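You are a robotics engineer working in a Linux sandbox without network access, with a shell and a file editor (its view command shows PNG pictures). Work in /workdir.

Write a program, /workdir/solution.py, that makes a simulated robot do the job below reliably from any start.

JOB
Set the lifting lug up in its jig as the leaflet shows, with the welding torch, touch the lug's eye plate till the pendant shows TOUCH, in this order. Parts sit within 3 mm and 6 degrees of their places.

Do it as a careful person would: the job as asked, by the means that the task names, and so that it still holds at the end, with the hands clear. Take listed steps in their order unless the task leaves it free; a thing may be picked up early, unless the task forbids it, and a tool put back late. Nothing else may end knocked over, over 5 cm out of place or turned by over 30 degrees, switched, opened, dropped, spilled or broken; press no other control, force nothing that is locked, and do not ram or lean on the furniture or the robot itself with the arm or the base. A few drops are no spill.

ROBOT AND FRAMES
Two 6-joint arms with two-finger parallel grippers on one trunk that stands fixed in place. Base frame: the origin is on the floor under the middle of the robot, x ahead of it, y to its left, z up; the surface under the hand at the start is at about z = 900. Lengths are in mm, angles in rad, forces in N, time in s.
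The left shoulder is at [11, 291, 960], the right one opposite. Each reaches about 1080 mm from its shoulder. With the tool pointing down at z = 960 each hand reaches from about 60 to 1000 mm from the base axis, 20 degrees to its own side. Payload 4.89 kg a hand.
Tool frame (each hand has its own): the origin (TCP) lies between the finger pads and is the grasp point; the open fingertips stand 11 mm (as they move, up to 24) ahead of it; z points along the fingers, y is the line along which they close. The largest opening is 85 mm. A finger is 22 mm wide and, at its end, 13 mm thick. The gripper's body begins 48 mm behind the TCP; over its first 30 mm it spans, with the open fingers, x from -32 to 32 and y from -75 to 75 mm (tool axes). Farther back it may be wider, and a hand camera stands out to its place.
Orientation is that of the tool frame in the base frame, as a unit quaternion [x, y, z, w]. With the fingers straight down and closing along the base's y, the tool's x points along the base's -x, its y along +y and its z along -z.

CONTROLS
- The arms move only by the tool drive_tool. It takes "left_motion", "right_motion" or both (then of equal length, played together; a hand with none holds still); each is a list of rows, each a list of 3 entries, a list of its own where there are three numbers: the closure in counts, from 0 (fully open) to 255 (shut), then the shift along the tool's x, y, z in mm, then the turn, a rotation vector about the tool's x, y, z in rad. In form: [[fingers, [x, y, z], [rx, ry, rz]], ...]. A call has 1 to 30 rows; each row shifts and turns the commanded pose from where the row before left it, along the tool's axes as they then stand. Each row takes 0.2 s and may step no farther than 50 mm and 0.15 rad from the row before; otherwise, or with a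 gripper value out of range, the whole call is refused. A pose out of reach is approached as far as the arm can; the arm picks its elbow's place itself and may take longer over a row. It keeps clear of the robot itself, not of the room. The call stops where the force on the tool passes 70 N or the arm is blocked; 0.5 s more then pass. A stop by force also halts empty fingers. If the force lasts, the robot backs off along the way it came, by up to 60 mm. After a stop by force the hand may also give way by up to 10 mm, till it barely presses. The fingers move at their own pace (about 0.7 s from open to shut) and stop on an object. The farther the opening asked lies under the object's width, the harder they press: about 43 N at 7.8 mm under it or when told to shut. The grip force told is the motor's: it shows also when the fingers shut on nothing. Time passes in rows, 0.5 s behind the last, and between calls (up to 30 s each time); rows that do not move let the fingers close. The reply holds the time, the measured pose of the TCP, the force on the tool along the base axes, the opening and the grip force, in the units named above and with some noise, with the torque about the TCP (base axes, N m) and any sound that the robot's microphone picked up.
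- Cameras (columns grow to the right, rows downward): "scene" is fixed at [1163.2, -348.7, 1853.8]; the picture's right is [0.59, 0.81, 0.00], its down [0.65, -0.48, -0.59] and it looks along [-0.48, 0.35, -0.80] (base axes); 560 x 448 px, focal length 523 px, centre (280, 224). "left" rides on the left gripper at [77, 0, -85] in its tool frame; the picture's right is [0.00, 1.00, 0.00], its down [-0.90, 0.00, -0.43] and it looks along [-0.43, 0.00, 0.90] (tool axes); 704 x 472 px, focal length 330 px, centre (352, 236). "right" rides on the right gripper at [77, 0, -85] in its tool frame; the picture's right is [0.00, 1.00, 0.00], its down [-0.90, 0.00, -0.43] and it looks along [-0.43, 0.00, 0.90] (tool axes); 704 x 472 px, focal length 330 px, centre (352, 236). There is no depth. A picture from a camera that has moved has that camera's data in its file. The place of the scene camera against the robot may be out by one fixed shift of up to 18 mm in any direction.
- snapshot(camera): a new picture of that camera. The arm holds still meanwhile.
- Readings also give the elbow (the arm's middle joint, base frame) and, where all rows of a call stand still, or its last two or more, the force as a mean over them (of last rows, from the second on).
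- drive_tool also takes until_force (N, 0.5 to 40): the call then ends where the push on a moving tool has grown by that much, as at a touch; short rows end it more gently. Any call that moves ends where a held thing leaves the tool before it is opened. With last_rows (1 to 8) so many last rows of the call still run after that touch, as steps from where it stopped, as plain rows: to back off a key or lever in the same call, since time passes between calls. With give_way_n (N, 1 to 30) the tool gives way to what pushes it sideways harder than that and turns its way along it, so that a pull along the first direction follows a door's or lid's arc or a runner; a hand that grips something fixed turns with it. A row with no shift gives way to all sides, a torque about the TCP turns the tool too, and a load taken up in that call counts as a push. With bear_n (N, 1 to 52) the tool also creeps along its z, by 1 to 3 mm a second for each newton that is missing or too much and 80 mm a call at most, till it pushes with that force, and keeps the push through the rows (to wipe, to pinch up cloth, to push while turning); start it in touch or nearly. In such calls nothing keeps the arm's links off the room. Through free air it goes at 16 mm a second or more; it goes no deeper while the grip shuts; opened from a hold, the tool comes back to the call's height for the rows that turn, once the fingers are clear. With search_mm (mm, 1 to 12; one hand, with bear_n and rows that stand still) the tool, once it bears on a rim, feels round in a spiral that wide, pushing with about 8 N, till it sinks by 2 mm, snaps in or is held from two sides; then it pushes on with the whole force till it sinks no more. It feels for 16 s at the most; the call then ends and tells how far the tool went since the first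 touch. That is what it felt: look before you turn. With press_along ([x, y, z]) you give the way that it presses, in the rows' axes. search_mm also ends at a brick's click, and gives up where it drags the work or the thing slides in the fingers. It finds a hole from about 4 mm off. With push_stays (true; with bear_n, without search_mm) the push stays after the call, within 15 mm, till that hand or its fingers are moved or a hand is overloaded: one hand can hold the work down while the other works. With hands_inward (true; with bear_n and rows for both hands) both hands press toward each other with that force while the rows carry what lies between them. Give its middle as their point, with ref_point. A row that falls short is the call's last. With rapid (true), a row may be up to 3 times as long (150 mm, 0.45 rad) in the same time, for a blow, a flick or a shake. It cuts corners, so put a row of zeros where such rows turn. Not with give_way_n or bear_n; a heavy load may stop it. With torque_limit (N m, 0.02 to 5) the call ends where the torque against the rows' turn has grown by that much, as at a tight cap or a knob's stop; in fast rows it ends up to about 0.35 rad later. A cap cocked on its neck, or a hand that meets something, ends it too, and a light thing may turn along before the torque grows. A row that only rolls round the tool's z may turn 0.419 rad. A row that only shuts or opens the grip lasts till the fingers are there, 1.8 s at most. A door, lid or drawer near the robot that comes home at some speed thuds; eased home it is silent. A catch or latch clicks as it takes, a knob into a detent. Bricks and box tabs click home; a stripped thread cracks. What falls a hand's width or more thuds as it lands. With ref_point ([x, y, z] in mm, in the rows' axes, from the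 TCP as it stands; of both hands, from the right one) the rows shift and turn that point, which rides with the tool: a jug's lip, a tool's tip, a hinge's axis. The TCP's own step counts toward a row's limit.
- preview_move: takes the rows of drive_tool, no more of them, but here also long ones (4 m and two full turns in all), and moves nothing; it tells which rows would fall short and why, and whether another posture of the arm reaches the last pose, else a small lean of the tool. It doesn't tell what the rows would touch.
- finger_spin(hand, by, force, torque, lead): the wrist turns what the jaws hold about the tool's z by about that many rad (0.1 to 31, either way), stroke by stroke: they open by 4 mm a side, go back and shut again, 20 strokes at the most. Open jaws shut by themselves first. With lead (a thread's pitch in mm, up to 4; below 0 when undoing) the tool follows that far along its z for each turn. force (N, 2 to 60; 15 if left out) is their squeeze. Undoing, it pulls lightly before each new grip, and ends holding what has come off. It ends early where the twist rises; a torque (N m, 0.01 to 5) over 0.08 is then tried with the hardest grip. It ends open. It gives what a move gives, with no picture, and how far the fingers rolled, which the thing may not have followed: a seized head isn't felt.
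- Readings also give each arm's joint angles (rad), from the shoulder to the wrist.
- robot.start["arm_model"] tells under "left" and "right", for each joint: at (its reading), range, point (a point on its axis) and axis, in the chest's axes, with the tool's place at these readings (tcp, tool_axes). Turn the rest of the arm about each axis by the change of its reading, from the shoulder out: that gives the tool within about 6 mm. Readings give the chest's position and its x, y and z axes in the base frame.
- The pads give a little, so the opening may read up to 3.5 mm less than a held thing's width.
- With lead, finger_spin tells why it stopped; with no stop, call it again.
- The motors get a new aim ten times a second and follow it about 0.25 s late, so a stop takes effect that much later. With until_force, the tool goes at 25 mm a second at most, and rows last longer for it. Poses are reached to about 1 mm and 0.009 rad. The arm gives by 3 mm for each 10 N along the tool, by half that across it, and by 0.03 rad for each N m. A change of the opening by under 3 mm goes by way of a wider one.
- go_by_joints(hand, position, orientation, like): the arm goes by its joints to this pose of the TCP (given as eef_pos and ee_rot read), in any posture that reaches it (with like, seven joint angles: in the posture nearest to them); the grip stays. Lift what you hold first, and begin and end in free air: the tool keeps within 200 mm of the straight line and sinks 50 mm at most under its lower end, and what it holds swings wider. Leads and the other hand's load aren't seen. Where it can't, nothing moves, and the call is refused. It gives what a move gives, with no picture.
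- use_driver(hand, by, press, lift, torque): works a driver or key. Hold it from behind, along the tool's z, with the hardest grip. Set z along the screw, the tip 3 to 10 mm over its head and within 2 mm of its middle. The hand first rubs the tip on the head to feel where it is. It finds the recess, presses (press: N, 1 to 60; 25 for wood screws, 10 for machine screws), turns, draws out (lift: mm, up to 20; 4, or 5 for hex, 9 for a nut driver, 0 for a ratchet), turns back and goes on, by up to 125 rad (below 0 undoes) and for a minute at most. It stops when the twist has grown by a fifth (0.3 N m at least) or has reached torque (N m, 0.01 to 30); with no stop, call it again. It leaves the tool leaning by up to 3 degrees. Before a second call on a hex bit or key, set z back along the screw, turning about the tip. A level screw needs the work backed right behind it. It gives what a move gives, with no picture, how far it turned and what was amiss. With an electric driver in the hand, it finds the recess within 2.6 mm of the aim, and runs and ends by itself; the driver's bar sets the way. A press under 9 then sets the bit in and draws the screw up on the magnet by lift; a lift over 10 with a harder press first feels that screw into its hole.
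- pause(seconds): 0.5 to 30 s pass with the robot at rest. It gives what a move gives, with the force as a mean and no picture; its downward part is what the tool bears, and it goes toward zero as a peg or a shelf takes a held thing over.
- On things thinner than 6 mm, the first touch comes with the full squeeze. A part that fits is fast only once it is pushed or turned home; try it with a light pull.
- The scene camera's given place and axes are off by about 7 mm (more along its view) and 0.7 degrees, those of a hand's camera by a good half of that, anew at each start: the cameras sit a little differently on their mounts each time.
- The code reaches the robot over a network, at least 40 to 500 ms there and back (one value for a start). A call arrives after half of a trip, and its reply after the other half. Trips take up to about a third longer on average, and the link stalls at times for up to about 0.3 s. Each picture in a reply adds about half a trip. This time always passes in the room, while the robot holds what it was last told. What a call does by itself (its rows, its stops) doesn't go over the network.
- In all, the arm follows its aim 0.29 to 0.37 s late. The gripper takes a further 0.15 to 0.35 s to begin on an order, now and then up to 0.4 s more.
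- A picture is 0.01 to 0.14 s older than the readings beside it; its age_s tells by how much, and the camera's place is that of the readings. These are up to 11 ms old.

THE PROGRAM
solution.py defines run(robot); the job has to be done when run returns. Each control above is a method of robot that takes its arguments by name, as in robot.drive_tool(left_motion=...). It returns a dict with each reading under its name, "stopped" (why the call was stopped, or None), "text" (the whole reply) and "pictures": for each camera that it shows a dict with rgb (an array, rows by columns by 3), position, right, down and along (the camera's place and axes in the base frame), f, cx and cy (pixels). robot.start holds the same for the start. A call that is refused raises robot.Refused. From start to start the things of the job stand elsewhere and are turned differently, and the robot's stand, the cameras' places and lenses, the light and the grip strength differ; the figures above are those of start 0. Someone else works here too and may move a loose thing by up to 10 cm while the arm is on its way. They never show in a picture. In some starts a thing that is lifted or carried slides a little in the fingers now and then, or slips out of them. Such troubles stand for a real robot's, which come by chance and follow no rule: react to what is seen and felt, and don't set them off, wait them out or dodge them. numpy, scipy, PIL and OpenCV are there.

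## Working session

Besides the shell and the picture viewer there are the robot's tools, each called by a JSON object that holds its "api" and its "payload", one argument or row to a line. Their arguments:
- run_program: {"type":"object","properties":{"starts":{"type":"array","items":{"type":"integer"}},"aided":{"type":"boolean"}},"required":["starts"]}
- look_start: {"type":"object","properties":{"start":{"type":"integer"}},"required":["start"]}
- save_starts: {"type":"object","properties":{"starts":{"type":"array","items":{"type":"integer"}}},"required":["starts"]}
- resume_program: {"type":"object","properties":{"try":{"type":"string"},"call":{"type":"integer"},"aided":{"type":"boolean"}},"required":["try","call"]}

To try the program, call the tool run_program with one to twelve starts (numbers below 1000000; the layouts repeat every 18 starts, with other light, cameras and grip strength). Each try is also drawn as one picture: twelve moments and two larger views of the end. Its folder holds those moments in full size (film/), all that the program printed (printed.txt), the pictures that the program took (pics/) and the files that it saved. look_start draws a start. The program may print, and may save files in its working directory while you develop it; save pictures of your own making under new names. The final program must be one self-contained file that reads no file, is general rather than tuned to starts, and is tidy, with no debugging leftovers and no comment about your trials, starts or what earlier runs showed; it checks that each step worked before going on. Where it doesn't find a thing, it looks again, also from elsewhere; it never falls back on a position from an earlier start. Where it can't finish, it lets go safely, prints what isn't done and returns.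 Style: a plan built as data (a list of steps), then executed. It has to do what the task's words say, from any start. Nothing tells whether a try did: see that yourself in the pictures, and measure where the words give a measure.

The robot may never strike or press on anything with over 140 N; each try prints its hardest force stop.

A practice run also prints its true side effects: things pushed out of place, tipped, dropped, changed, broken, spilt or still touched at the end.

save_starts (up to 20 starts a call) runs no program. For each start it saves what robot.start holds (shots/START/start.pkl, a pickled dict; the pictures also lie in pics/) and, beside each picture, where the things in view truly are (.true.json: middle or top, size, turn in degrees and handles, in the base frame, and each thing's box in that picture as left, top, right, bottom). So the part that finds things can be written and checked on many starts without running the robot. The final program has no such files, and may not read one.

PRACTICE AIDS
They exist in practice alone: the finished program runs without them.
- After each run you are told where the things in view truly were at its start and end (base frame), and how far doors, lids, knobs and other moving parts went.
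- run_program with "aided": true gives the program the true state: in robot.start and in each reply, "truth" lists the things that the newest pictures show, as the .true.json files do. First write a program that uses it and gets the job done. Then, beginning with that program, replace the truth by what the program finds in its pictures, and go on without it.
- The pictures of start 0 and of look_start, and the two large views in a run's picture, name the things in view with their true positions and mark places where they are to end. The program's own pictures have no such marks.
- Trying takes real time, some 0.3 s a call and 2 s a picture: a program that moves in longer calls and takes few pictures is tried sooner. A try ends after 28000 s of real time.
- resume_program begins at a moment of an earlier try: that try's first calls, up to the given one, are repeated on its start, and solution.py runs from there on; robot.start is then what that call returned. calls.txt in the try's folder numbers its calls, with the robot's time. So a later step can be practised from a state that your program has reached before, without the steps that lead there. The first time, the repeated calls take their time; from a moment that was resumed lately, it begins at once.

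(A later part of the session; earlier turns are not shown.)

{"api": "run_program", "payload": {
  "starts": [1100,1101,1102,1103,1104,1105,1106,1107],
  "aided": true
}}

```text
start 1100: the program ran to its end; ended at 571 s after 141 calls; force stops 0; side effects: none; picture: runs/030_start1100/film.png
truly, at the start (base frame, mm): lug jig middle [585.0, 15.0, 946.0], turned -90.0 degrees; slotted pad middle [514.0, -153.0, 920.0], turned 179.0 degrees; eye plate middle [633.0, -305.0, 949.0], turned -90.0 degrees; gusset middle [633.0, -152.0, 929.0], turned 0.0 degrees; gusset middle [633.0, -212.0, 929.0], turned 0.0 degrees; locating pin middle [561.0, -315.0, 930.0], turned -90.0 degrees; welding torch middle [954.0, 88.0, 917.0], turned 118.0 degrees; leaflet middle [585.0, 355.0, 1033.0], turned -90.0 degrees; parts board middle [585.0, -250.0, 915.0], turned -90.0 degrees; arc enable button middle [732.0, -324.0, 961.0], slid to -0.0 (shut 0.0, open 2.0); steel base plate middle [741.0, 153.0, 905.0], turned -90.0 degrees; clear button middle [733.0, -359.0, 963.0], slid to -0.0 (shut 0.0, open 2.0); short stop pin middle [729.0, 270.0, 910.0], turned -90.0 degrees; upright steel tab middle [782.0, 145.0, 929.0], turned -90.0 degrees; voltage trim knob middle [772.0, -314.0, 971.0], turned to -0.0 degrees (shut -90.0, open 90.0); gas test button middle [735.0, -394.0, 961.0], slid to -0.0 (shut 0.0, open 2.0)
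truly, at the end (base frame, mm): lug jig middle [585.0, 15.0, 946.0], turned -90.0 degrees; slotted pad middle [575.0, 15.0, 920.0], turned -90.0 degrees; eye plate middle [601.0, -109.0, 929.0], turned 91.0 degrees; gusset middle [633.0, -152.0, 929.0], turned 0.0 degrees; gusset middle [633.0, -212.0, 929.0], turned 0.0 degrees; locating pin middle [561.0, -315.0, 930.0], turned -90.0 degrees; welding torch middle [954.0, 88.0, 917.0], turned 118.0 degrees; upright steel tab middle [782.0, 145.0, 929.0], turned -90.0 degrees; red welding magnet middle [830.0, 182.0, 943.0], turned 0.0 degrees; steel base plate middle [741.0, 153.0, 905.0], turned -90.0 degrees; short stop pin middle [729.0, 270.0, 910.0], turned -90.0 degrees; torch trigger middle [964.0, 91.0, 917.0], turned to -0.0 degrees (shut 0.0, open 9.0); torch nozzle middle [887.0, -54.0, 917.0], turned 118.0 degrees; leaflet middle [585.0, 355.0, 1033.0], turned -90.0 degrees; welding pliers middle [940.0, 430.0, 1007.0], turned -13.0 degrees; pliers handle middle [970.0, 422.0, 1025.0], turned to 0.1 degrees (shut 0.0, open 24.0)
truly, parts that move: arc enable button slides from 0 (shut) to 2 (open) mm: -0 at the start, -0 to -0 on the way, -0 at the end; clear button slides from 0 (shut) to 2 (open) mm: -0 at the start, -0 to -0 on the way, -0 at the end; voltage trim knob turns from -90 (shut) to 90 (open) degrees: -0 at the start, -0 to -0 on the way, -0 at the end; gas test button slides from 0 (shut) to 2 (open) mm: -0 at the start, -0 to -0 on the way, -0 at the end; wire jog button slides from 0 (shut) to 2 (open) mm: -0 at the start, -0 to -0 on the way, -0 at the end; pendant power switch turns from -12 (shut) to 12 (open) degrees: 12 at the start, 12 to 12 on the way, 12 at the end; jog direction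 switch turns from -12 (shut) to 12 (open) degrees: -12 at the start, -12 to -12 on the way, -12 at the end; torch trigger turns from 0 (shut) to 9 (open) degrees: -0 at the start, -0 to -0 on the way, -0 at the end
trouble (stand the eye plate in the long slot): staged drop
trouble (stand the eye plate in the long slot): the right hand did not catch hold
trouble (stand the eye plate in the long slot): the eye plate lies so that it cannot be taken
trouble (stand the eye plate in the long slot): the eye plate lies so that it cannot be taken
trouble (stand the eye plate in the long slot): the eye plate lies so that it cannot be taken
trouble (stand the eye plate in the long slot): the eye plate lies so that it cannot be taken
not done: stand the eye plate in the long slot; stand a gusset between the eye plate and the post
calls 141 pics 45 real 1082 cpu 342

start 1101: the program ran to its end; ended at 1678 s after 581 calls; force stops 0; side effects: none; picture: runs/030_start1101/film.png
truly, at the start (base frame, mm): lug jig middle [535.0, 115.0, 946.0], turned -90.0 degrees; slotted pad middle [456.0, -146.0, 912.0], turned -179.0 degrees; eye plate middle [583.0, -205.0, 949.0], turned -90.0 degrees; gusset middle [583.0, -52.0, 929.0], turned 0.0 degrees; gusset middle [583.0, -112.0, 929.0], turned 0.0 degrees; locating pin middle [511.0, -215.0, 930.0], turned -90.0 degrees; welding torch middle [904.0, 188.0, 917.0], turned 118.0 degrees; upright steel tab middle [732.0, 245.0, 929.0], turned -90.0 degrees; steel base plate middle [691.0, 253.0, 905.0], turned -90.0 degrees; leaflet middle [535.0, 455.0, 1033.0], turned -90.0 degrees; short stop pin middle [679.0, 370.0, 910.0], turned -90.0 degrees; red welding magnet middle [780.0, 282.0, 943.0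], turned 0.0 degrees; parts board middle [535.0, -150.0, 915.0], turned -90.0 degrees; arc enable button middle [682.0, -224.0, 961.0], slid to -0.0 (shut 0.0, open 2.0); clear button middle [683.0, -259.0, 963.0], slid to -0.0 (shut 0.0, open 2.0); gas test button middle [685.0, -294.0, 961.0], slid to -0.0 (shut 0.0, open 2.0)
truly, at the end (base frame, mm): lug jig middle [535.0, 115.0, 946.0], turned -90.0 degrees; slotted pad middle [525.0, 115.0, 920.0], turned -90.0 degrees; eye plate middle [525.0, 115.0, 955.0], turned -90.0 degrees; gusset middle [510.0, 114.0, 936.0], turned 180.0 degrees; gusset middle [541.0, 115.0, 936.0], turned 0.0 degrees; locating pin middle [550.0, 115.0, 972.0], turned -90.0 degrees; welding torch middle [904.0, 188.0, 917.0], turned 118.0 degrees; steel base plate middle [691.0, 253.0, 905.0], turned -90.0 degrees; upright steel tab middle [732.0, 245.0, 929.0], turned -90.0 degrees; parts board middle [535.0, -152.0, 915.0], turned -90.0 degrees; red welding magnet middle [780.0, 282.0, 943.0], turned 0.0 degrees; short stop pin middle [679.0, 370.0, 910.0], turned -90.0 degrees; torch nozzle middle [837.0, 46.0, 917.0], turned 118.0 degrees; leaflet middle [535.0, 455.0, 1033.0], turned -90.0 degrees; voltage trim knob middle [722.0, -214.0, 971.0], turned to -0.0 degrees (shut -90.0, open 90.0); pendant power switch middle [762.0, -214.0, 964.0], turned to 12.0 degrees (shut -12.0, open 12.0)
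truly, parts that move: arc enable button slides from 0 (shut) to 2 (open) mm: -0 at the start, -0 to -0 on the way, -0 at the end; clear button slides from 0 (shut) to 2 (open) mm: -0 at the start, -0 to -0 on the way, -0 at the end; gas test button slides from 0 (shut) to 2 (open) mm: -0 at the start, -0 to -0 on the way, -0 at the end; voltage trim knob turns from -90 (shut) to 90 (open) degrees: -0 at the start, -0 to -0 on the way, -0 at the end; wire jog button slides from 0 (shut) to 2 (open) mm: -0 at the start, -0 to -0 on the way, -0 at the end; pendant power switch turns from -12 (shut) to 12 (open) degrees: 12 at the start, 12 to 12 on the way, 12 at the end; jog direction switch turns from -12 (shut) to 12 (open) degrees: -12 at the start, -12 to -12 on the way, -12 at the end; emergency stop button slides from 0 (shut) to 5 (open) mm: 0 at the start, 0 to 0 on the way, 0 at the end
trouble (stand a gusset between the eye plate and the post): staged drop
trouble (stand a gusset between the eye plate and the post): the thing slipped out of the fingers
trouble (stand a gusset between the eye plate and the post): the inner gusset lies so that it cannot be taken
trouble (stand a gusset between the eye plate and the post): the thing slipped out of the fingers
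trouble (stand a gusset between the eye plate and the post): the thing slipped out of the fingers
trouble (push the pin through the eye plate and the post): staged drop
calls 581 pics 124 real 2397 cpu 522

start 1102: the program ran to its end; ended at 877 s after 300 calls; force stops 0; side effects: none; picture: runs/030_start1102/film.png
truly, at the start (base frame, mm): lug jig middle [485.0, 65.0, 946.0], turned -90.0 degrees; slotted pad middle [439.0, -164.0, 920.0], turned 48.0 degrees; eye plate middle [550.0, -262.0, 949.0], turned -86.0 degrees; gusset middle [540.0, -110.0, 929.0], turned 4.0 degrees; gusset middle [544.0, -169.0, 929.0], turned 4.0 degrees; locating pin middle [479.0, -276.0, 930.0], turned -86.0 degrees; welding torch middle [854.0, 138.0, 917.0], turned 118.0 degrees; arc enable button middle [632.0, -274.0, 961.0], slid to -0.0 (shut 0.0, open 2.0); clear button middle [633.0, -309.0, 963.0], slid to -0.0 (shut 0.0, open 2.0); gas test button middle [635.0, -344.0, 961.0], slid to -0.0 (shut 0.0, open 2.0); voltage trim knob middle [672.0, -264.0, 971.0], turned to -0.0 degrees (shut -90.0, open 90.0); wire jog button middle [636.0, -379.0, 961.0], slid to -0.0 (shut 0.0, open 2.0); parts board middle [498.0, -211.0, 915.0], turned -86.0 degrees; jog direction switch middle [677.0, -381.0, 964.0], turned to -12.0 degrees (shut -12.0, open 12.0); pendant power switch middle [712.0, -264.0, 964.0], turned to 12.0 degrees (shut -12.0, open 12.0); control pendant middle [681.0, -325.0, 933.0], turned -88.0 degrees
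truly, at the end (base frame, mm): lug jig middle [485.0, 65.0, 946.0], turned -90.0 degrees; slotted pad middle [475.0, 65.0, 920.0], turned 90.0 degrees; eye plate middle [475.0, 65.0, 955.0], turned 90.0 degrees; gusset middle [541.0, -111.0, 929.0], turned 4.0 degrees; gusset middle [698.0, -128.0, 902.0], turned -2.0 degrees; locating pin middle [479.0, -277.0, 930.0], turned -87.0 degrees; welding torch middle [854.0, 138.0, 917.0], turned 118.0 degrees; torch nozzle middle [787.0, -4.0, 917.0], turned 118.0 degrees; voltage trim knob middle [672.0, -264.0, 971.0], turned to -0.0 degrees (shut -90.0, open 90.0); pendant power switch middle [712.0, -264.0, 964.0], turned to 12.0 degrees (shut -12.0, open 12.0); arc enable button middle [632.0, -274.0, 961.0], slid to -0.0 (shut 0.0, open 2.0); clear button middle [633.0, -309.0, 963.0], slid to -0.0 (shut 0.0, open 2.0); control pendant middle [681.0, -325.0, 933.0], turned -88.0 degrees; parts board middle [499.0, -212.0, 915.0], turned -87.0 degrees; gas test button middle [635.0, -344.0, 961.0], slid to -0.0 (shut 0.0, open 2.0); upright steel tab middle [682.0, 195.0, 929.0], turned -90.0 degrees
truly, parts that move: arc enable button slides from 0 (shut) to 2 (open) mm: -0 at the start, -0 to -0 on the way, -0 at the end; clear button slides from 0 (shut) to 2 (open) mm: -0 at the start, -0 to -0 on the way, -0 at the end; gas test button slides from 0 (shut) to 2 (open) mm: -0 at the start, -0 to -0 on the way, -0 at the end; voltage trim knob turns from -90 (shut) to 90 (open) degrees: -0 at the start, -0 to -0 on the way, -0 at the end; wire jog button slides from 0 (shut) to 2 (open) mm: -0 at the start, -0 to -0 on the way, -0 at the end; jog direction switch turns from -12 (shut) to 12 (open) degrees: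 -12 at the start, -12 to -12 on the way, -12 at the end; pendant power switch turns from -12 (shut) to 12 (open) degrees: 12 at the start, 12 to 12 on the way, 12 at the end; emergency stop button slides from 0 (shut) to 5 (open) mm: 0 at the start, 0 to 0 on the way, 0 at the end
trouble (stand the eye plate in the long slot): staged drop
trouble (stand a gusset between the eye plate and the post): the inner gusset did not go in
trouble (stand a gusset between the eye plate and the post): the inner gusset lies so that it cannot be taken
trouble (stand a gusset between the eye plate and the post): the inner gusset is no longer where it was
trouble (stand a gusset between the eye plate and the post): the inner gusset lies so that it cannot be taken
trouble (stand a gusset between the eye plate and the post): the inner gusset lies so that it cannot be taken
trouble (stand a gusset between the eye plate and the post): the inner gusset is no longer where it was
not done: stand a gusset between the eye plate and the post; stand a gusset on the other side
calls 300 pics 57 real 1368 cpu 264

start 1103: the program ran to its end; ended at 598 s after 233 calls; force stops 0; side effects: none; picture: runs/030_start1103/film.png
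truly, at the start (base frame, mm): lug jig middle [585.0, 65.0, 946.0], turned -90.0 degrees; slotted pad middle [523.0, -143.0, 920.0], turned 137.0 degrees; eye plate middle [633.0, -255.0, 949.0], turned -90.0 degrees; gusset middle [633.0, -102.0, 929.0], turned 0.0 degrees; gusset middle [633.0, -162.0, 929.0], turned 0.0 degrees; locating pin middle [561.0, -265.0, 930.0], turned -90.0 degrees; welding torch middle [954.0, 138.0, 917.0], turned 118.0 degrees; parts board middle [585.0, -200.0, 915.0], turned -90.0 degrees; arc enable button middle [732.0, -274.0, 961.0], slid to -0.0 (shut 0.0, open 2.0); clear button middle [733.0, -309.0, 963.0], slid to -0.0 (shut 0.0, open 2.0); gas test button middle [735.0, -344.0, 961.0], slid to -0.0 (shut 0.0, open 2.0)
truly, at the end (base frame, mm): lug jig middle [585.0, 65.0, 946.0], turned -90.0 degrees; slotted pad middle [575.0, 65.0, 920.0], turned -90.0 degrees; eye plate middle [575.0, 65.0, 955.0], turned 90.0 degrees; gusset middle [560.0, 65.0, 936.0], turned -180.0 degrees; gusset middle [590.0, 65.0, 936.0], turned 0.0 degrees; locating pin middle [561.0, -264.0, 930.0], turned -90.0 degrees; welding torch middle [954.0, 138.0, 917.0], turned 118.0 degrees; steel base plate middle [741.0, 203.0, 905.0], turned -90.0 degrees; upright steel tab middle [782.0, 195.0, 929.0], turned -90.0 degrees; red welding magnet middle [830.0, 232.0, 943.0], turned 0.0 degrees; short stop pin middle [729.0, 320.0, 910.0], turned -90.0 degrees; parts board middle [585.0, -200.0, 915.0], turned -90.0 degrees; leaflet middle [585.0, 405.0, 1033.0], turned -90.0 degrees; torch nozzle middle [887.0, -4.0, 917.0], turned 118.0 degrees; arc enable button middle [732.0, -274.0, 961.0], slid to -0.0 (shut 0.0, open 2.0); voltage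 trim knob middle [772.0, -264.0, 971.0], turned to -0.0 degrees (shut -90.0, open 90.0)
truly, parts that move: arc enable button slides from 0 (shut) to 2 (open) mm: -0 at the start, -0 to -0 on the way, -0 at the end; clear button slides from 0 (shut) to 2 (open) mm: -0 at the start, -0 to -0 on the way, -0 at the end; gas test button slides from 0 (shut) to 2 (open) mm: -0 at the start, -0 to -0 on the way, -0 at the end; voltage trim knob turns from -90 (shut) to 90 (open) degrees: -0 at the start, -0 to -0 on the way, -0 at the end; pendant power switch turns from -12 (shut) to 12 (open) degrees: 12 at the start, 12 to 12 on the way, 12 at the end; wire jog button slides from 0 (shut) to 2 (open) mm: -0 at the start, -0 to -0 on the way, -0 at the end; jog direction switch turns from -12 (shut) to 12 (open) degrees: -12 at the start, -12 to -12 on the way, -12 at the end; torch trigger turns from 0 (shut) to 9 (open) degrees: -0 at the start, -0 to -0 on the way, -0 at the end
trouble (set the pad on the dowels): staged drop
trouble (stand a gusset on the other side): staged drop
calls 233 pics 49 real 971 cpu 175

start 1104: the program ran to its end; ended at 599 s after 198 calls; force stops 0; side effects: none; picture: runs/030_start1104/film.png
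truly, at the start (base frame, mm): lug jig middle [545.0, 154.0, 946.0], turned 117.0 degrees; slotted pad middle [472.0, -17.0, 920.0], turned 92.0 degrees; eye plate middle [583.0, -155.0, 949.0], turned -90.0 degrees; gusset middle [583.0, -2.0, 929.0], turned 0.0 degrees; gusset middle [583.0, -62.0, 929.0], turned 0.0 degrees; locating pin middle [511.0, -165.0, 930.0], turned -90.0 degrees; welding torch middle [904.0, 238.0, 917.0], turned 118.0 degrees; leaflet middle [535.0, 505.0, 1033.0], turned -90.0 degrees; parts board middle [535.0, -100.0, 915.0], turned -90.0 degrees; arc enable button middle [682.0, -174.0, 961.0], slid to -0.0 (shut 0.0, open 2.0); steel base plate middle [691.0, 303.0, 905.0], turned -90.0 degrees; upright steel tab middle [732.0, 295.0, 929.0], turned -90.0 degrees; clear button middle [683.0, -209.0, 963.0], slid to -0.0 (shut 0.0, open 2.0); gas test button middle [685.0, -244.0, 961.0], slid to -0.0 (shut 0.0, open 2.0); voltage trim knob middle [722.0, -164.0, 971.0], turned to -0.0 degrees (shut -90.0, open 90.0); short stop pin middle [679.0, 420.0, 910.0], turned -90.0 degrees
truly, at the end (base frame, mm): lug jig middle [545.0, 154.0, 946.0], turned 117.0 degrees; slotted pad middle [554.0, 159.0, 920.0], turned 117.0 degrees; eye plate middle [554.0, 159.0, 955.0], turned 117.0 degrees; gusset middle [583.0, -1.0, 929.0], turned 1.0 degrees; gusset middle [541.0, 153.0, 936.0], turned -153.0 degrees; locating pin middle [511.0, -163.0, 930.0], turned -90.0 degrees; welding torch middle [904.0, 238.0, 917.0], turned 118.0 degrees; steel base plate middle [691.0, 303.0, 905.0], turned -90.0 degrees; upright steel tab middle [732.0, 295.0, 929.0], turned -90.0 degrees; red welding magnet middle [780.0, 332.0, 943.0], turned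 0.0 degrees; parts board middle [535.0, -99.0, 915.0], turned -90.0 degrees; short stop pin middle [679.0, 420.0, 910.0], turned -90.0 degrees; torch nozzle middle [837.0, 96.0, 917.0], turned 118.0 degrees; leaflet middle [535.0, 505.0, 1033.0], turned -90.0 degrees; arc enable button middle [682.0, -174.0, 961.0], slid to -0.0 (shut 0.0, open 2.0); voltage trim knob middle [722.0, -164.0, 971.0], turned to -0.0 degrees (shut -90.0, open 90.0)
truly, parts that move: arc enable button slides from 0 (shut) to 2 (open) mm: -0 at the start, -0 to -0 on the way, -0 at the end; clear button slides from 0 (shut) to 2 (open) mm: -0 at the start, -0 to -0 on the way, -0 at the end; gas test button slides from 0 (shut) to 2 (open) mm: -0 at the start, -0 to -0 on the way, -0 at the end; voltage trim knob turns from -90 (shut) to 90 (open) degrees: -0 at the start, -0 to -0 on the way, -0 at the end; wire jog button slides from 0 (shut) to 2 (open) mm: -0 at the start, -0 to -0 on the way, -0 at the end; jog direction switch turns from -12 (shut) to 12 (open) degrees: -12 at the start, -12 to -12 on the way, -12 at the end; pendant power switch turns from -12 (shut) to 12 (open) degrees: 12 at the start, 12 to 12 on the way, 12 at the end; emergency stop button slides from 0 (shut) to 5 (open) mm: 0 at the start, 0 to 0 on the way, 0 at the end
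trouble (stand the eye plate in the long slot): staged drop
trouble (stand a gusset between the eye plate and the post): staged drop
calls 198 pics 46 real 1002 cpu 198

start 1105: the program ran to its end; ended at 1097 s after 318 calls; force stops 0; side effects: none; picture: runs/030_start1105/film.png
truly, at the start (base frame, mm): lug jig middle [467.0, 39.0, 946.0], turned 165.0 degrees; slotted pad middle [410.0, -163.0, 920.0], turned -43.0 degrees; eye plate middle [533.0, -305.0, 949.0], turned -90.0 degrees; gusset middle [533.0, -152.0, 929.0], turned 0.0 degrees; gusset middle [533.0, -212.0, 929.0], turned 0.0 degrees; locating pin middle [461.0, -315.0, 930.0], turned -90.0 degrees; welding torch middle [854.0, 88.0, 917.0], turned 118.0 degrees; arc enable button middle [632.0, -324.0, 961.0], slid to -0.0 (shut 0.0, open 2.0); voltage trim knob middle [672.0, -314.0, 971.0], turned to -0.0 degrees (shut -90.0, open 90.0); clear button middle [633.0, -359.0, 963.0], slid to -0.0 (shut 0.0, open 2.0); parts board middle [485.0, -250.0, 915.0], turned -90.0 degrees; gas test button middle [635.0, -394.0, 961.0], slid to -0.0 (shut 0.0, open 2.0); pendant power switch middle [712.0, -314.0, 964.0], turned to 12.0 degrees (shut -12.0, open 12.0); leaflet middle [485.0, 355.0, 1033.0], turned -90.0 degrees; wire jog button middle [636.0, -429.0, 961.0], slid to -0.0 (shut 0.0, open 2.0); control pendant middle [681.0, -375.0, 933.0], turned -88.0 degrees
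truly, at the end (base frame, mm): lug jig middle [467.0, 39.0, 946.0], turned 165.0 degrees; slotted pad middle [470.0, 49.0, 920.0], turned 165.0 degrees; eye plate middle [470.0, 49.0, 955.0], turned 165.0 degrees; gusset middle [474.0, 63.0, 936.0], turned 75.0 degrees; gusset middle [466.0, 34.0, 936.0], turned -105.0 degrees; locating pin middle [469.0, 41.0, 972.0], turned 165.0 degrees; welding torch middle [854.0, 88.0, 917.0], turned 118.0 degrees; leaflet middle [485.0, 355.0, 1033.0], turned -90.0 degrees; short stop pin middle [629.0, 270.0, 910.0], turned -90.0 degrees; steel base plate middle [641.0, 153.0, 905.0], turned -90.0 degrees; red welding magnet middle [730.0, 182.0, 943.0], turned 0.0 degrees; upright steel tab middle [682.0, 145.0, 929.0], turned -90.0 degrees
truly, parts that move: arc enable button slides from 0 (shut) to 2 (open) mm: -0 at the start, -0 to -0 on the way, -0 at the end; voltage trim knob turns from -90 (shut) to 90 (open) degrees: -0 at the start, -0 to -0 on the way, -0 at the end; clear button slides from 0 (shut) to 2 (open) mm: -0 at the start, -0 to -0 on the way, -0 at the end; gas test button slides from 0 (shut) to 2 (open) mm: -0 at the start, -0 to -0 on the way, -0 at the end; pendant power switch turns from -12 (shut) to 12 (open) degrees: 12 at the start, 12 to 12 on the way, 12 at the end; wire jog button slides from 0 (shut) to 2 (open) mm: -0 at the start, -0 to -0 on the way, -0 at the end; jog direction switch turns from -12 (shut) to 12 (open) degrees: -12 at the start, -12 to -12 on the way, -12 at the end; torch trigger turns from 0 (shut) to 9 (open) degrees: -0 at the start, -0 to -0 on the way, -0 at the end
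trouble (stand a gusset between the eye plate and the post): staged drop
trouble (push the pin through the eye plate and the post): staged drop
trouble (push the pin through the eye plate and the post): there is no free way for the right arm
trouble (push the pin through the eye plate and the post): the pin lies so that it cannot be taken
trouble (push the pin through the eye plate and the post): the pin lies so that it cannot be taken
trouble (push the pin through the eye plate and the post): the pin lies so that it cannot be taken
not done: push the pin through the eye plate and the post
calls 318 pics 88 real 1694 cpu 416

start 1106: the program ran to its end; ended at 1496 s after 289 calls; force stops 0; side effects: none; picture: runs/030_start1106/film.png
truly, at the start (base frame, mm): lug jig middle [535.0, 115.0, 946.0], turned -90.0 degrees; slotted pad middle [513.0, -47.0, 920.0], turned -92.0 degrees; eye plate middle [597.0, -174.0, 949.0], turned -92.0 degrees; gusset middle [601.0, -21.0, 929.0], turned -2.0 degrees; gusset middle [600.0, -81.0, 929.0], turned -2.0 degrees; locating pin middle [525.0, -182.0, 930.0], turned -92.0 degrees; welding torch middle [904.0, 188.0, 917.0], turned 118.0 degrees; arc enable button middle [682.0, -224.0, 961.0], slid to -0.0 (shut 0.0, open 2.0); clear button middle [683.0, -259.0, 963.0], slid to -0.0 (shut 0.0, open 2.0); gas test button middle [685.0, -294.0, 961.0], slid to -0.0 (shut 0.0, open 2.0); voltage trim knob middle [722.0, -214.0, 971.0], turned to -0.0 degrees (shut -90.0, open 90.0); leaflet middle [535.0, 455.0, 1033.0], turned -90.0 degrees; parts board middle [551.0, -118.0, 915.0], turned -92.0 degrees; wire jog button middle [686.0, -329.0, 961.0], slid to -0.0 (shut 0.0, open 2.0);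 steel base plate middle [691.0, 253.0, 905.0], turned -90.0 degrees; upright steel tab middle [732.0, 245.0, 929.0], turned -90.0 degrees
truly, at the end (base frame, mm): lug jig middle [535.0, 115.0, 946.0], turned -90.0 degrees; slotted pad middle [525.0, 115.0, 920.0], turned -90.0 degrees; eye plate middle [550.0, 89.0, 958.0], turned 120.0 degrees; gusset middle [601.0, -21.0, 929.0], turned -2.0 degrees; gusset middle [600.0, -81.0, 929.0], turned -2.0 degrees; locating pin middle [525.0, -182.0, 930.0], turned -92.0 degrees; welding torch middle [904.0, 188.0, 917.0], turned 118.0 degrees; upright steel tab middle [732.0, 245.0, 929.0], turned -90.0 degrees; red welding magnet middle [780.0, 282.0, 943.0], turned 0.0 degrees; steel base plate middle [691.0, 253.0, 905.0], turned -90.0 degrees; short stop pin middle [679.0, 370.0, 910.0], turned -90.0 degrees; torch trigger middle [914.0, 191.0, 917.0], turned to -0.0 degrees (shut 0.0, open 9.0); torch nozzle middle [837.0, 46.0, 917.0], turned 118.0 degrees; leaflet middle [535.0, 455.0, 1033.0], turned -90.0 degrees; welding pliers middle [890.0, 530.0, 1007.0], turned -13.0 degrees; pliers handle middle [920.0, 522.0, 1025.0], turned to 0.1 degrees (shut 0.0, open 24.0)
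truly, parts that move: arc enable button slides from 0 (shut) to 2 (open) mm: -0 at the start, -0 to -0 on the way, -0 at the end; clear button slides from 0 (shut) to 2 (open) mm: -0 at the start, -0 to -0 on the way, -0 at the end; gas test button slides from 0 (shut) to 2 (open) mm: -0 at the start, -0 to -0 on the way, -0 at the end; voltage trim knob turns from -90 (shut) to 90 (open) degrees: -0 at the start, -0 to -0 on the way, -0 at the end; wire jog button slides from 0 (shut) to 2 (open) mm: -0 at the start, -0 to -0 on the way, -0 at the end; jog direction switch turns from -12 (shut) to 12 (open) degrees: -12 at the start, -12 to -12 on the way, -12 at the end; pendant power switch turns from -12 (shut) to 12 (open) degrees: 12 at the start, 12 to 12 on the way, 12 at the end; emergency stop button slides from 0 (shut) to 5 (open) mm: 0 at the start, 0 to 0 on the way, 0 at the end
trouble (set the pad on the dowels): the right hand did not catch hold
trouble (stand the eye plate in the long slot): staged drop
trouble (stand the eye plate in the long slot): the eye plate lies so that it cannot be taken
trouble (stand the eye plate in the long slot): the eye plate was not found
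trouble (stand the eye plate in the long slot): the eye plate was not found
trouble (stand the eye plate in the long slot): the right hand did not catch hold
trouble (stand the eye plate in the long slot): the eye plate lies so that it cannot be taken
not done: stand the eye plate in the long slot; stand a gusset between the eye plate and the post; stand a gusset on the other side
calls 289 pics 109 real 2572 cpu 1020

start 1107: the program ran to its end; ended at 763 s after 238 calls; force stops 0; side effects: none; picture: runs/030_start1107/film.png
truly, at the start (base frame, mm): lug jig middle [525.0, 140.0, 946.0], turned 14.0 degrees; slotted pad middle [473.0, -64.0, 920.0], turned -108.0 degrees; eye plate middle [583.0, -205.0, 949.0], turned -90.0 degrees; gusset middle [583.0, -52.0, 929.0], turned 0.0 degrees; gusset middle [583.0, -112.0, 929.0], turned 0.0 degrees; locating pin middle [511.0, -214.0, 930.0], turned -90.0 degrees; welding torch middle [904.0, 188.0, 917.0], turned 118.0 degrees; parts board middle [535.0, -150.0, 915.0], turned -90.0 degrees; arc enable button middle [682.0, -224.0, 961.0], slid to -0.0 (shut 0.0, open 2.0); clear button middle [683.0, -259.0, 963.0], slid to -0.0 (shut 0.0, open 2.0); voltage trim knob middle [722.0, -214.0, 971.0], turned to -0.0 degrees (shut -90.0, open 90.0); gas test button middle [685.0, -294.0, 961.0], slid to -0.0 (shut 0.0, open 2.0); wire jog button middle [686.0, -329.0, 961.0], slid to -0.0 (shut 0.0, open 2.0); leaflet middle [535.0, 455.0, 1033.0], turned -90.0 degrees; pendant power switch middle [762.0, -214.0, 964.0], turned to 12.0 degrees (shut -12.0, open 12.0); control pendant middle [731.0, -275.0, 933.0], turned -88.0 degrees
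truly, at the end (base frame, mm): lug jig middle [525.0, 140.0, 946.0], turned 14.0 degrees; slotted pad middle [527.0, 130.0, 920.0], turned -166.0 degrees; eye plate middle [527.0, 130.0, 955.0], turned -166.0 degrees; gusset middle [531.0, 116.0, 936.0], turned -76.0 degrees; gusset middle [523.0, 145.0, 936.0], turned 104.0 degrees; locating pin middle [511.0, -214.0, 930.0], turned -90.0 degrees; welding torch middle [904.0, 188.0, 917.0], turned 118.0 degrees; steel base plate middle [690.0, 253.0, 905.0], turned -90.0 degrees; upright steel tab middle [732.0, 245.0, 929.0], turned -90.0 degrees; red welding magnet middle [780.0, 282.0, 943.0], turned 0.0 degrees; short stop pin middle [679.0, 370.0, 910.0], turned -90.0 degrees; leaflet middle [535.0, 455.0, 1033.0], turned -90.0 degrees; parts board middle [535.0, -150.0, 915.0], turned -90.0 degrees; torch nozzle middle [837.0, 47.0, 917.0], turned 118.0 degrees; torch trigger middle [914.0, 191.0, 917.0], turned to -0.0 degrees (shut 0.0, open 9.0); arc enable button middle [682.0, -224.0, 961.0], slid to -0.0 (shut 0.0, open 2.0)
truly, parts that move: arc enable button slides from 0 (shut) to 2 (open) mm: -0 at the start, -0 to -0 on the way, -0 at the end; clear button slides from 0 (shut) to 2 (open) mm: -0 at the start, -0 to -0 on the way, -0 at the end; voltage trim knob turns from -90 (shut) to 90 (open) degrees: -0 at the start, -0 to -0 on the way, -0 at the end; gas test button slides from 0 (shut) to 2 (open) mm: -0 at the start, -0 to -0 on the way, -0 at the end; wire jog button slides from 0 (shut) to 2 (open) mm: -0 at the start, -0 to -0 on the way, -0 at the end; pendant power switch turns from -12 (shut) to 12 (open) degrees: 12 at the start, 12 to 12 on the way, 12 at the end; jog direction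 switch turns from -12 (shut) to 12 (open) degrees: -12 at the start, -12 to -12 on the way, -12 at the end; emergency stop button slides from 0 (shut) to 5 (open) mm: 0 at the start, 0 to 0 on the way, 0 at the end
trouble (set the pad on the dowels): staged drop
trouble (stand a gusset on the other side): staged drop
trouble (stand a gusset on the other side): the right hand did not catch hold
trouble (stand a gusset on the other side): the right hand did not catch hold
calls 238 pics 58 real 1133 cpu 215
```

```bash
cd /workdir; ls; ls dev runs; wc -l dev/p*.py; cat dev/build.sh
```

```text
dev
pics
runs
shots
solution.py
start0
dev:
arm.py
build.sh
cal0.py
cal1.py
dbg.py
drops.py
ds.py
ed.py
exp_handover.py
holds.py
lib0.py
lib1.py
lost0.py
lost1.py
lost2.py
lost3.py
lost4.py
meas.py
mk.sh
mock.py
mont.py
p1_geo.py
p2_vision.py
p3_motion.py
p4_cell.py
p5_steps.py
p6_torch.py
p7_plan.py
plan_t.py
plan_t2.py
plan_t3.py
resume.sh
rv.py
vt.py
x18.npy
x5.npy
x6.npy
x_drops.py
x_slip.py

runs:
002_start2
003_start2
004_start2
005_start3
006_start0
007_start3
008_start3
009_start3
010_start3
011_start3
012_start3
013_start3
014_start3
015_start3
016_start1
017_start3
018_start3
019_start3
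020_start18
020_start19
020_start20
020_start24
020_start25
020_start27
020_start28
020_start29
020_start30
020_start31
020_start32
020_start34
021_start3
022_start3
023_start3
024_start3
024_start40
024_start41
025_start3
025_start38
025_start42
025_start43
026_start3
026_start42
026_start43
027_start3
028_start3
029_start1008
029_start1009
029_start1010
029_start1012
029_start1013
029_start1017
029_start1018
029_start1020
029_start1021
029_start50
029_start60
029_start61
030_start1100
030_start1101
030_start1102
030_start1103
030_start1104
030_start1105
030_start1106
030_start1107
  246 dev/p1_geo.py
  351 dev/p2_vision.py
  227 dev/p3_motion.py
  288 dev/p4_cell.py
  349 dev/p5_steps.py
  231 dev/p6_torch.py
   36 dev/p7_plan.py
   14 dev/plan_t.py
   36 dev/plan_t2.py
   28 dev/plan_t3.py
 1806 total
#!/bin/bash
# build.sh [final]: joins the parts into solution.py, with the debug wrapper unless "final"
cd /workdir; cat dev/p[1-7]_*.py > solution.py
[ "$1" = final ] || cat dev/dbg.py $1 >> solution.py
python3 -m py_compile solution.py && rm -rf __pycache__
```

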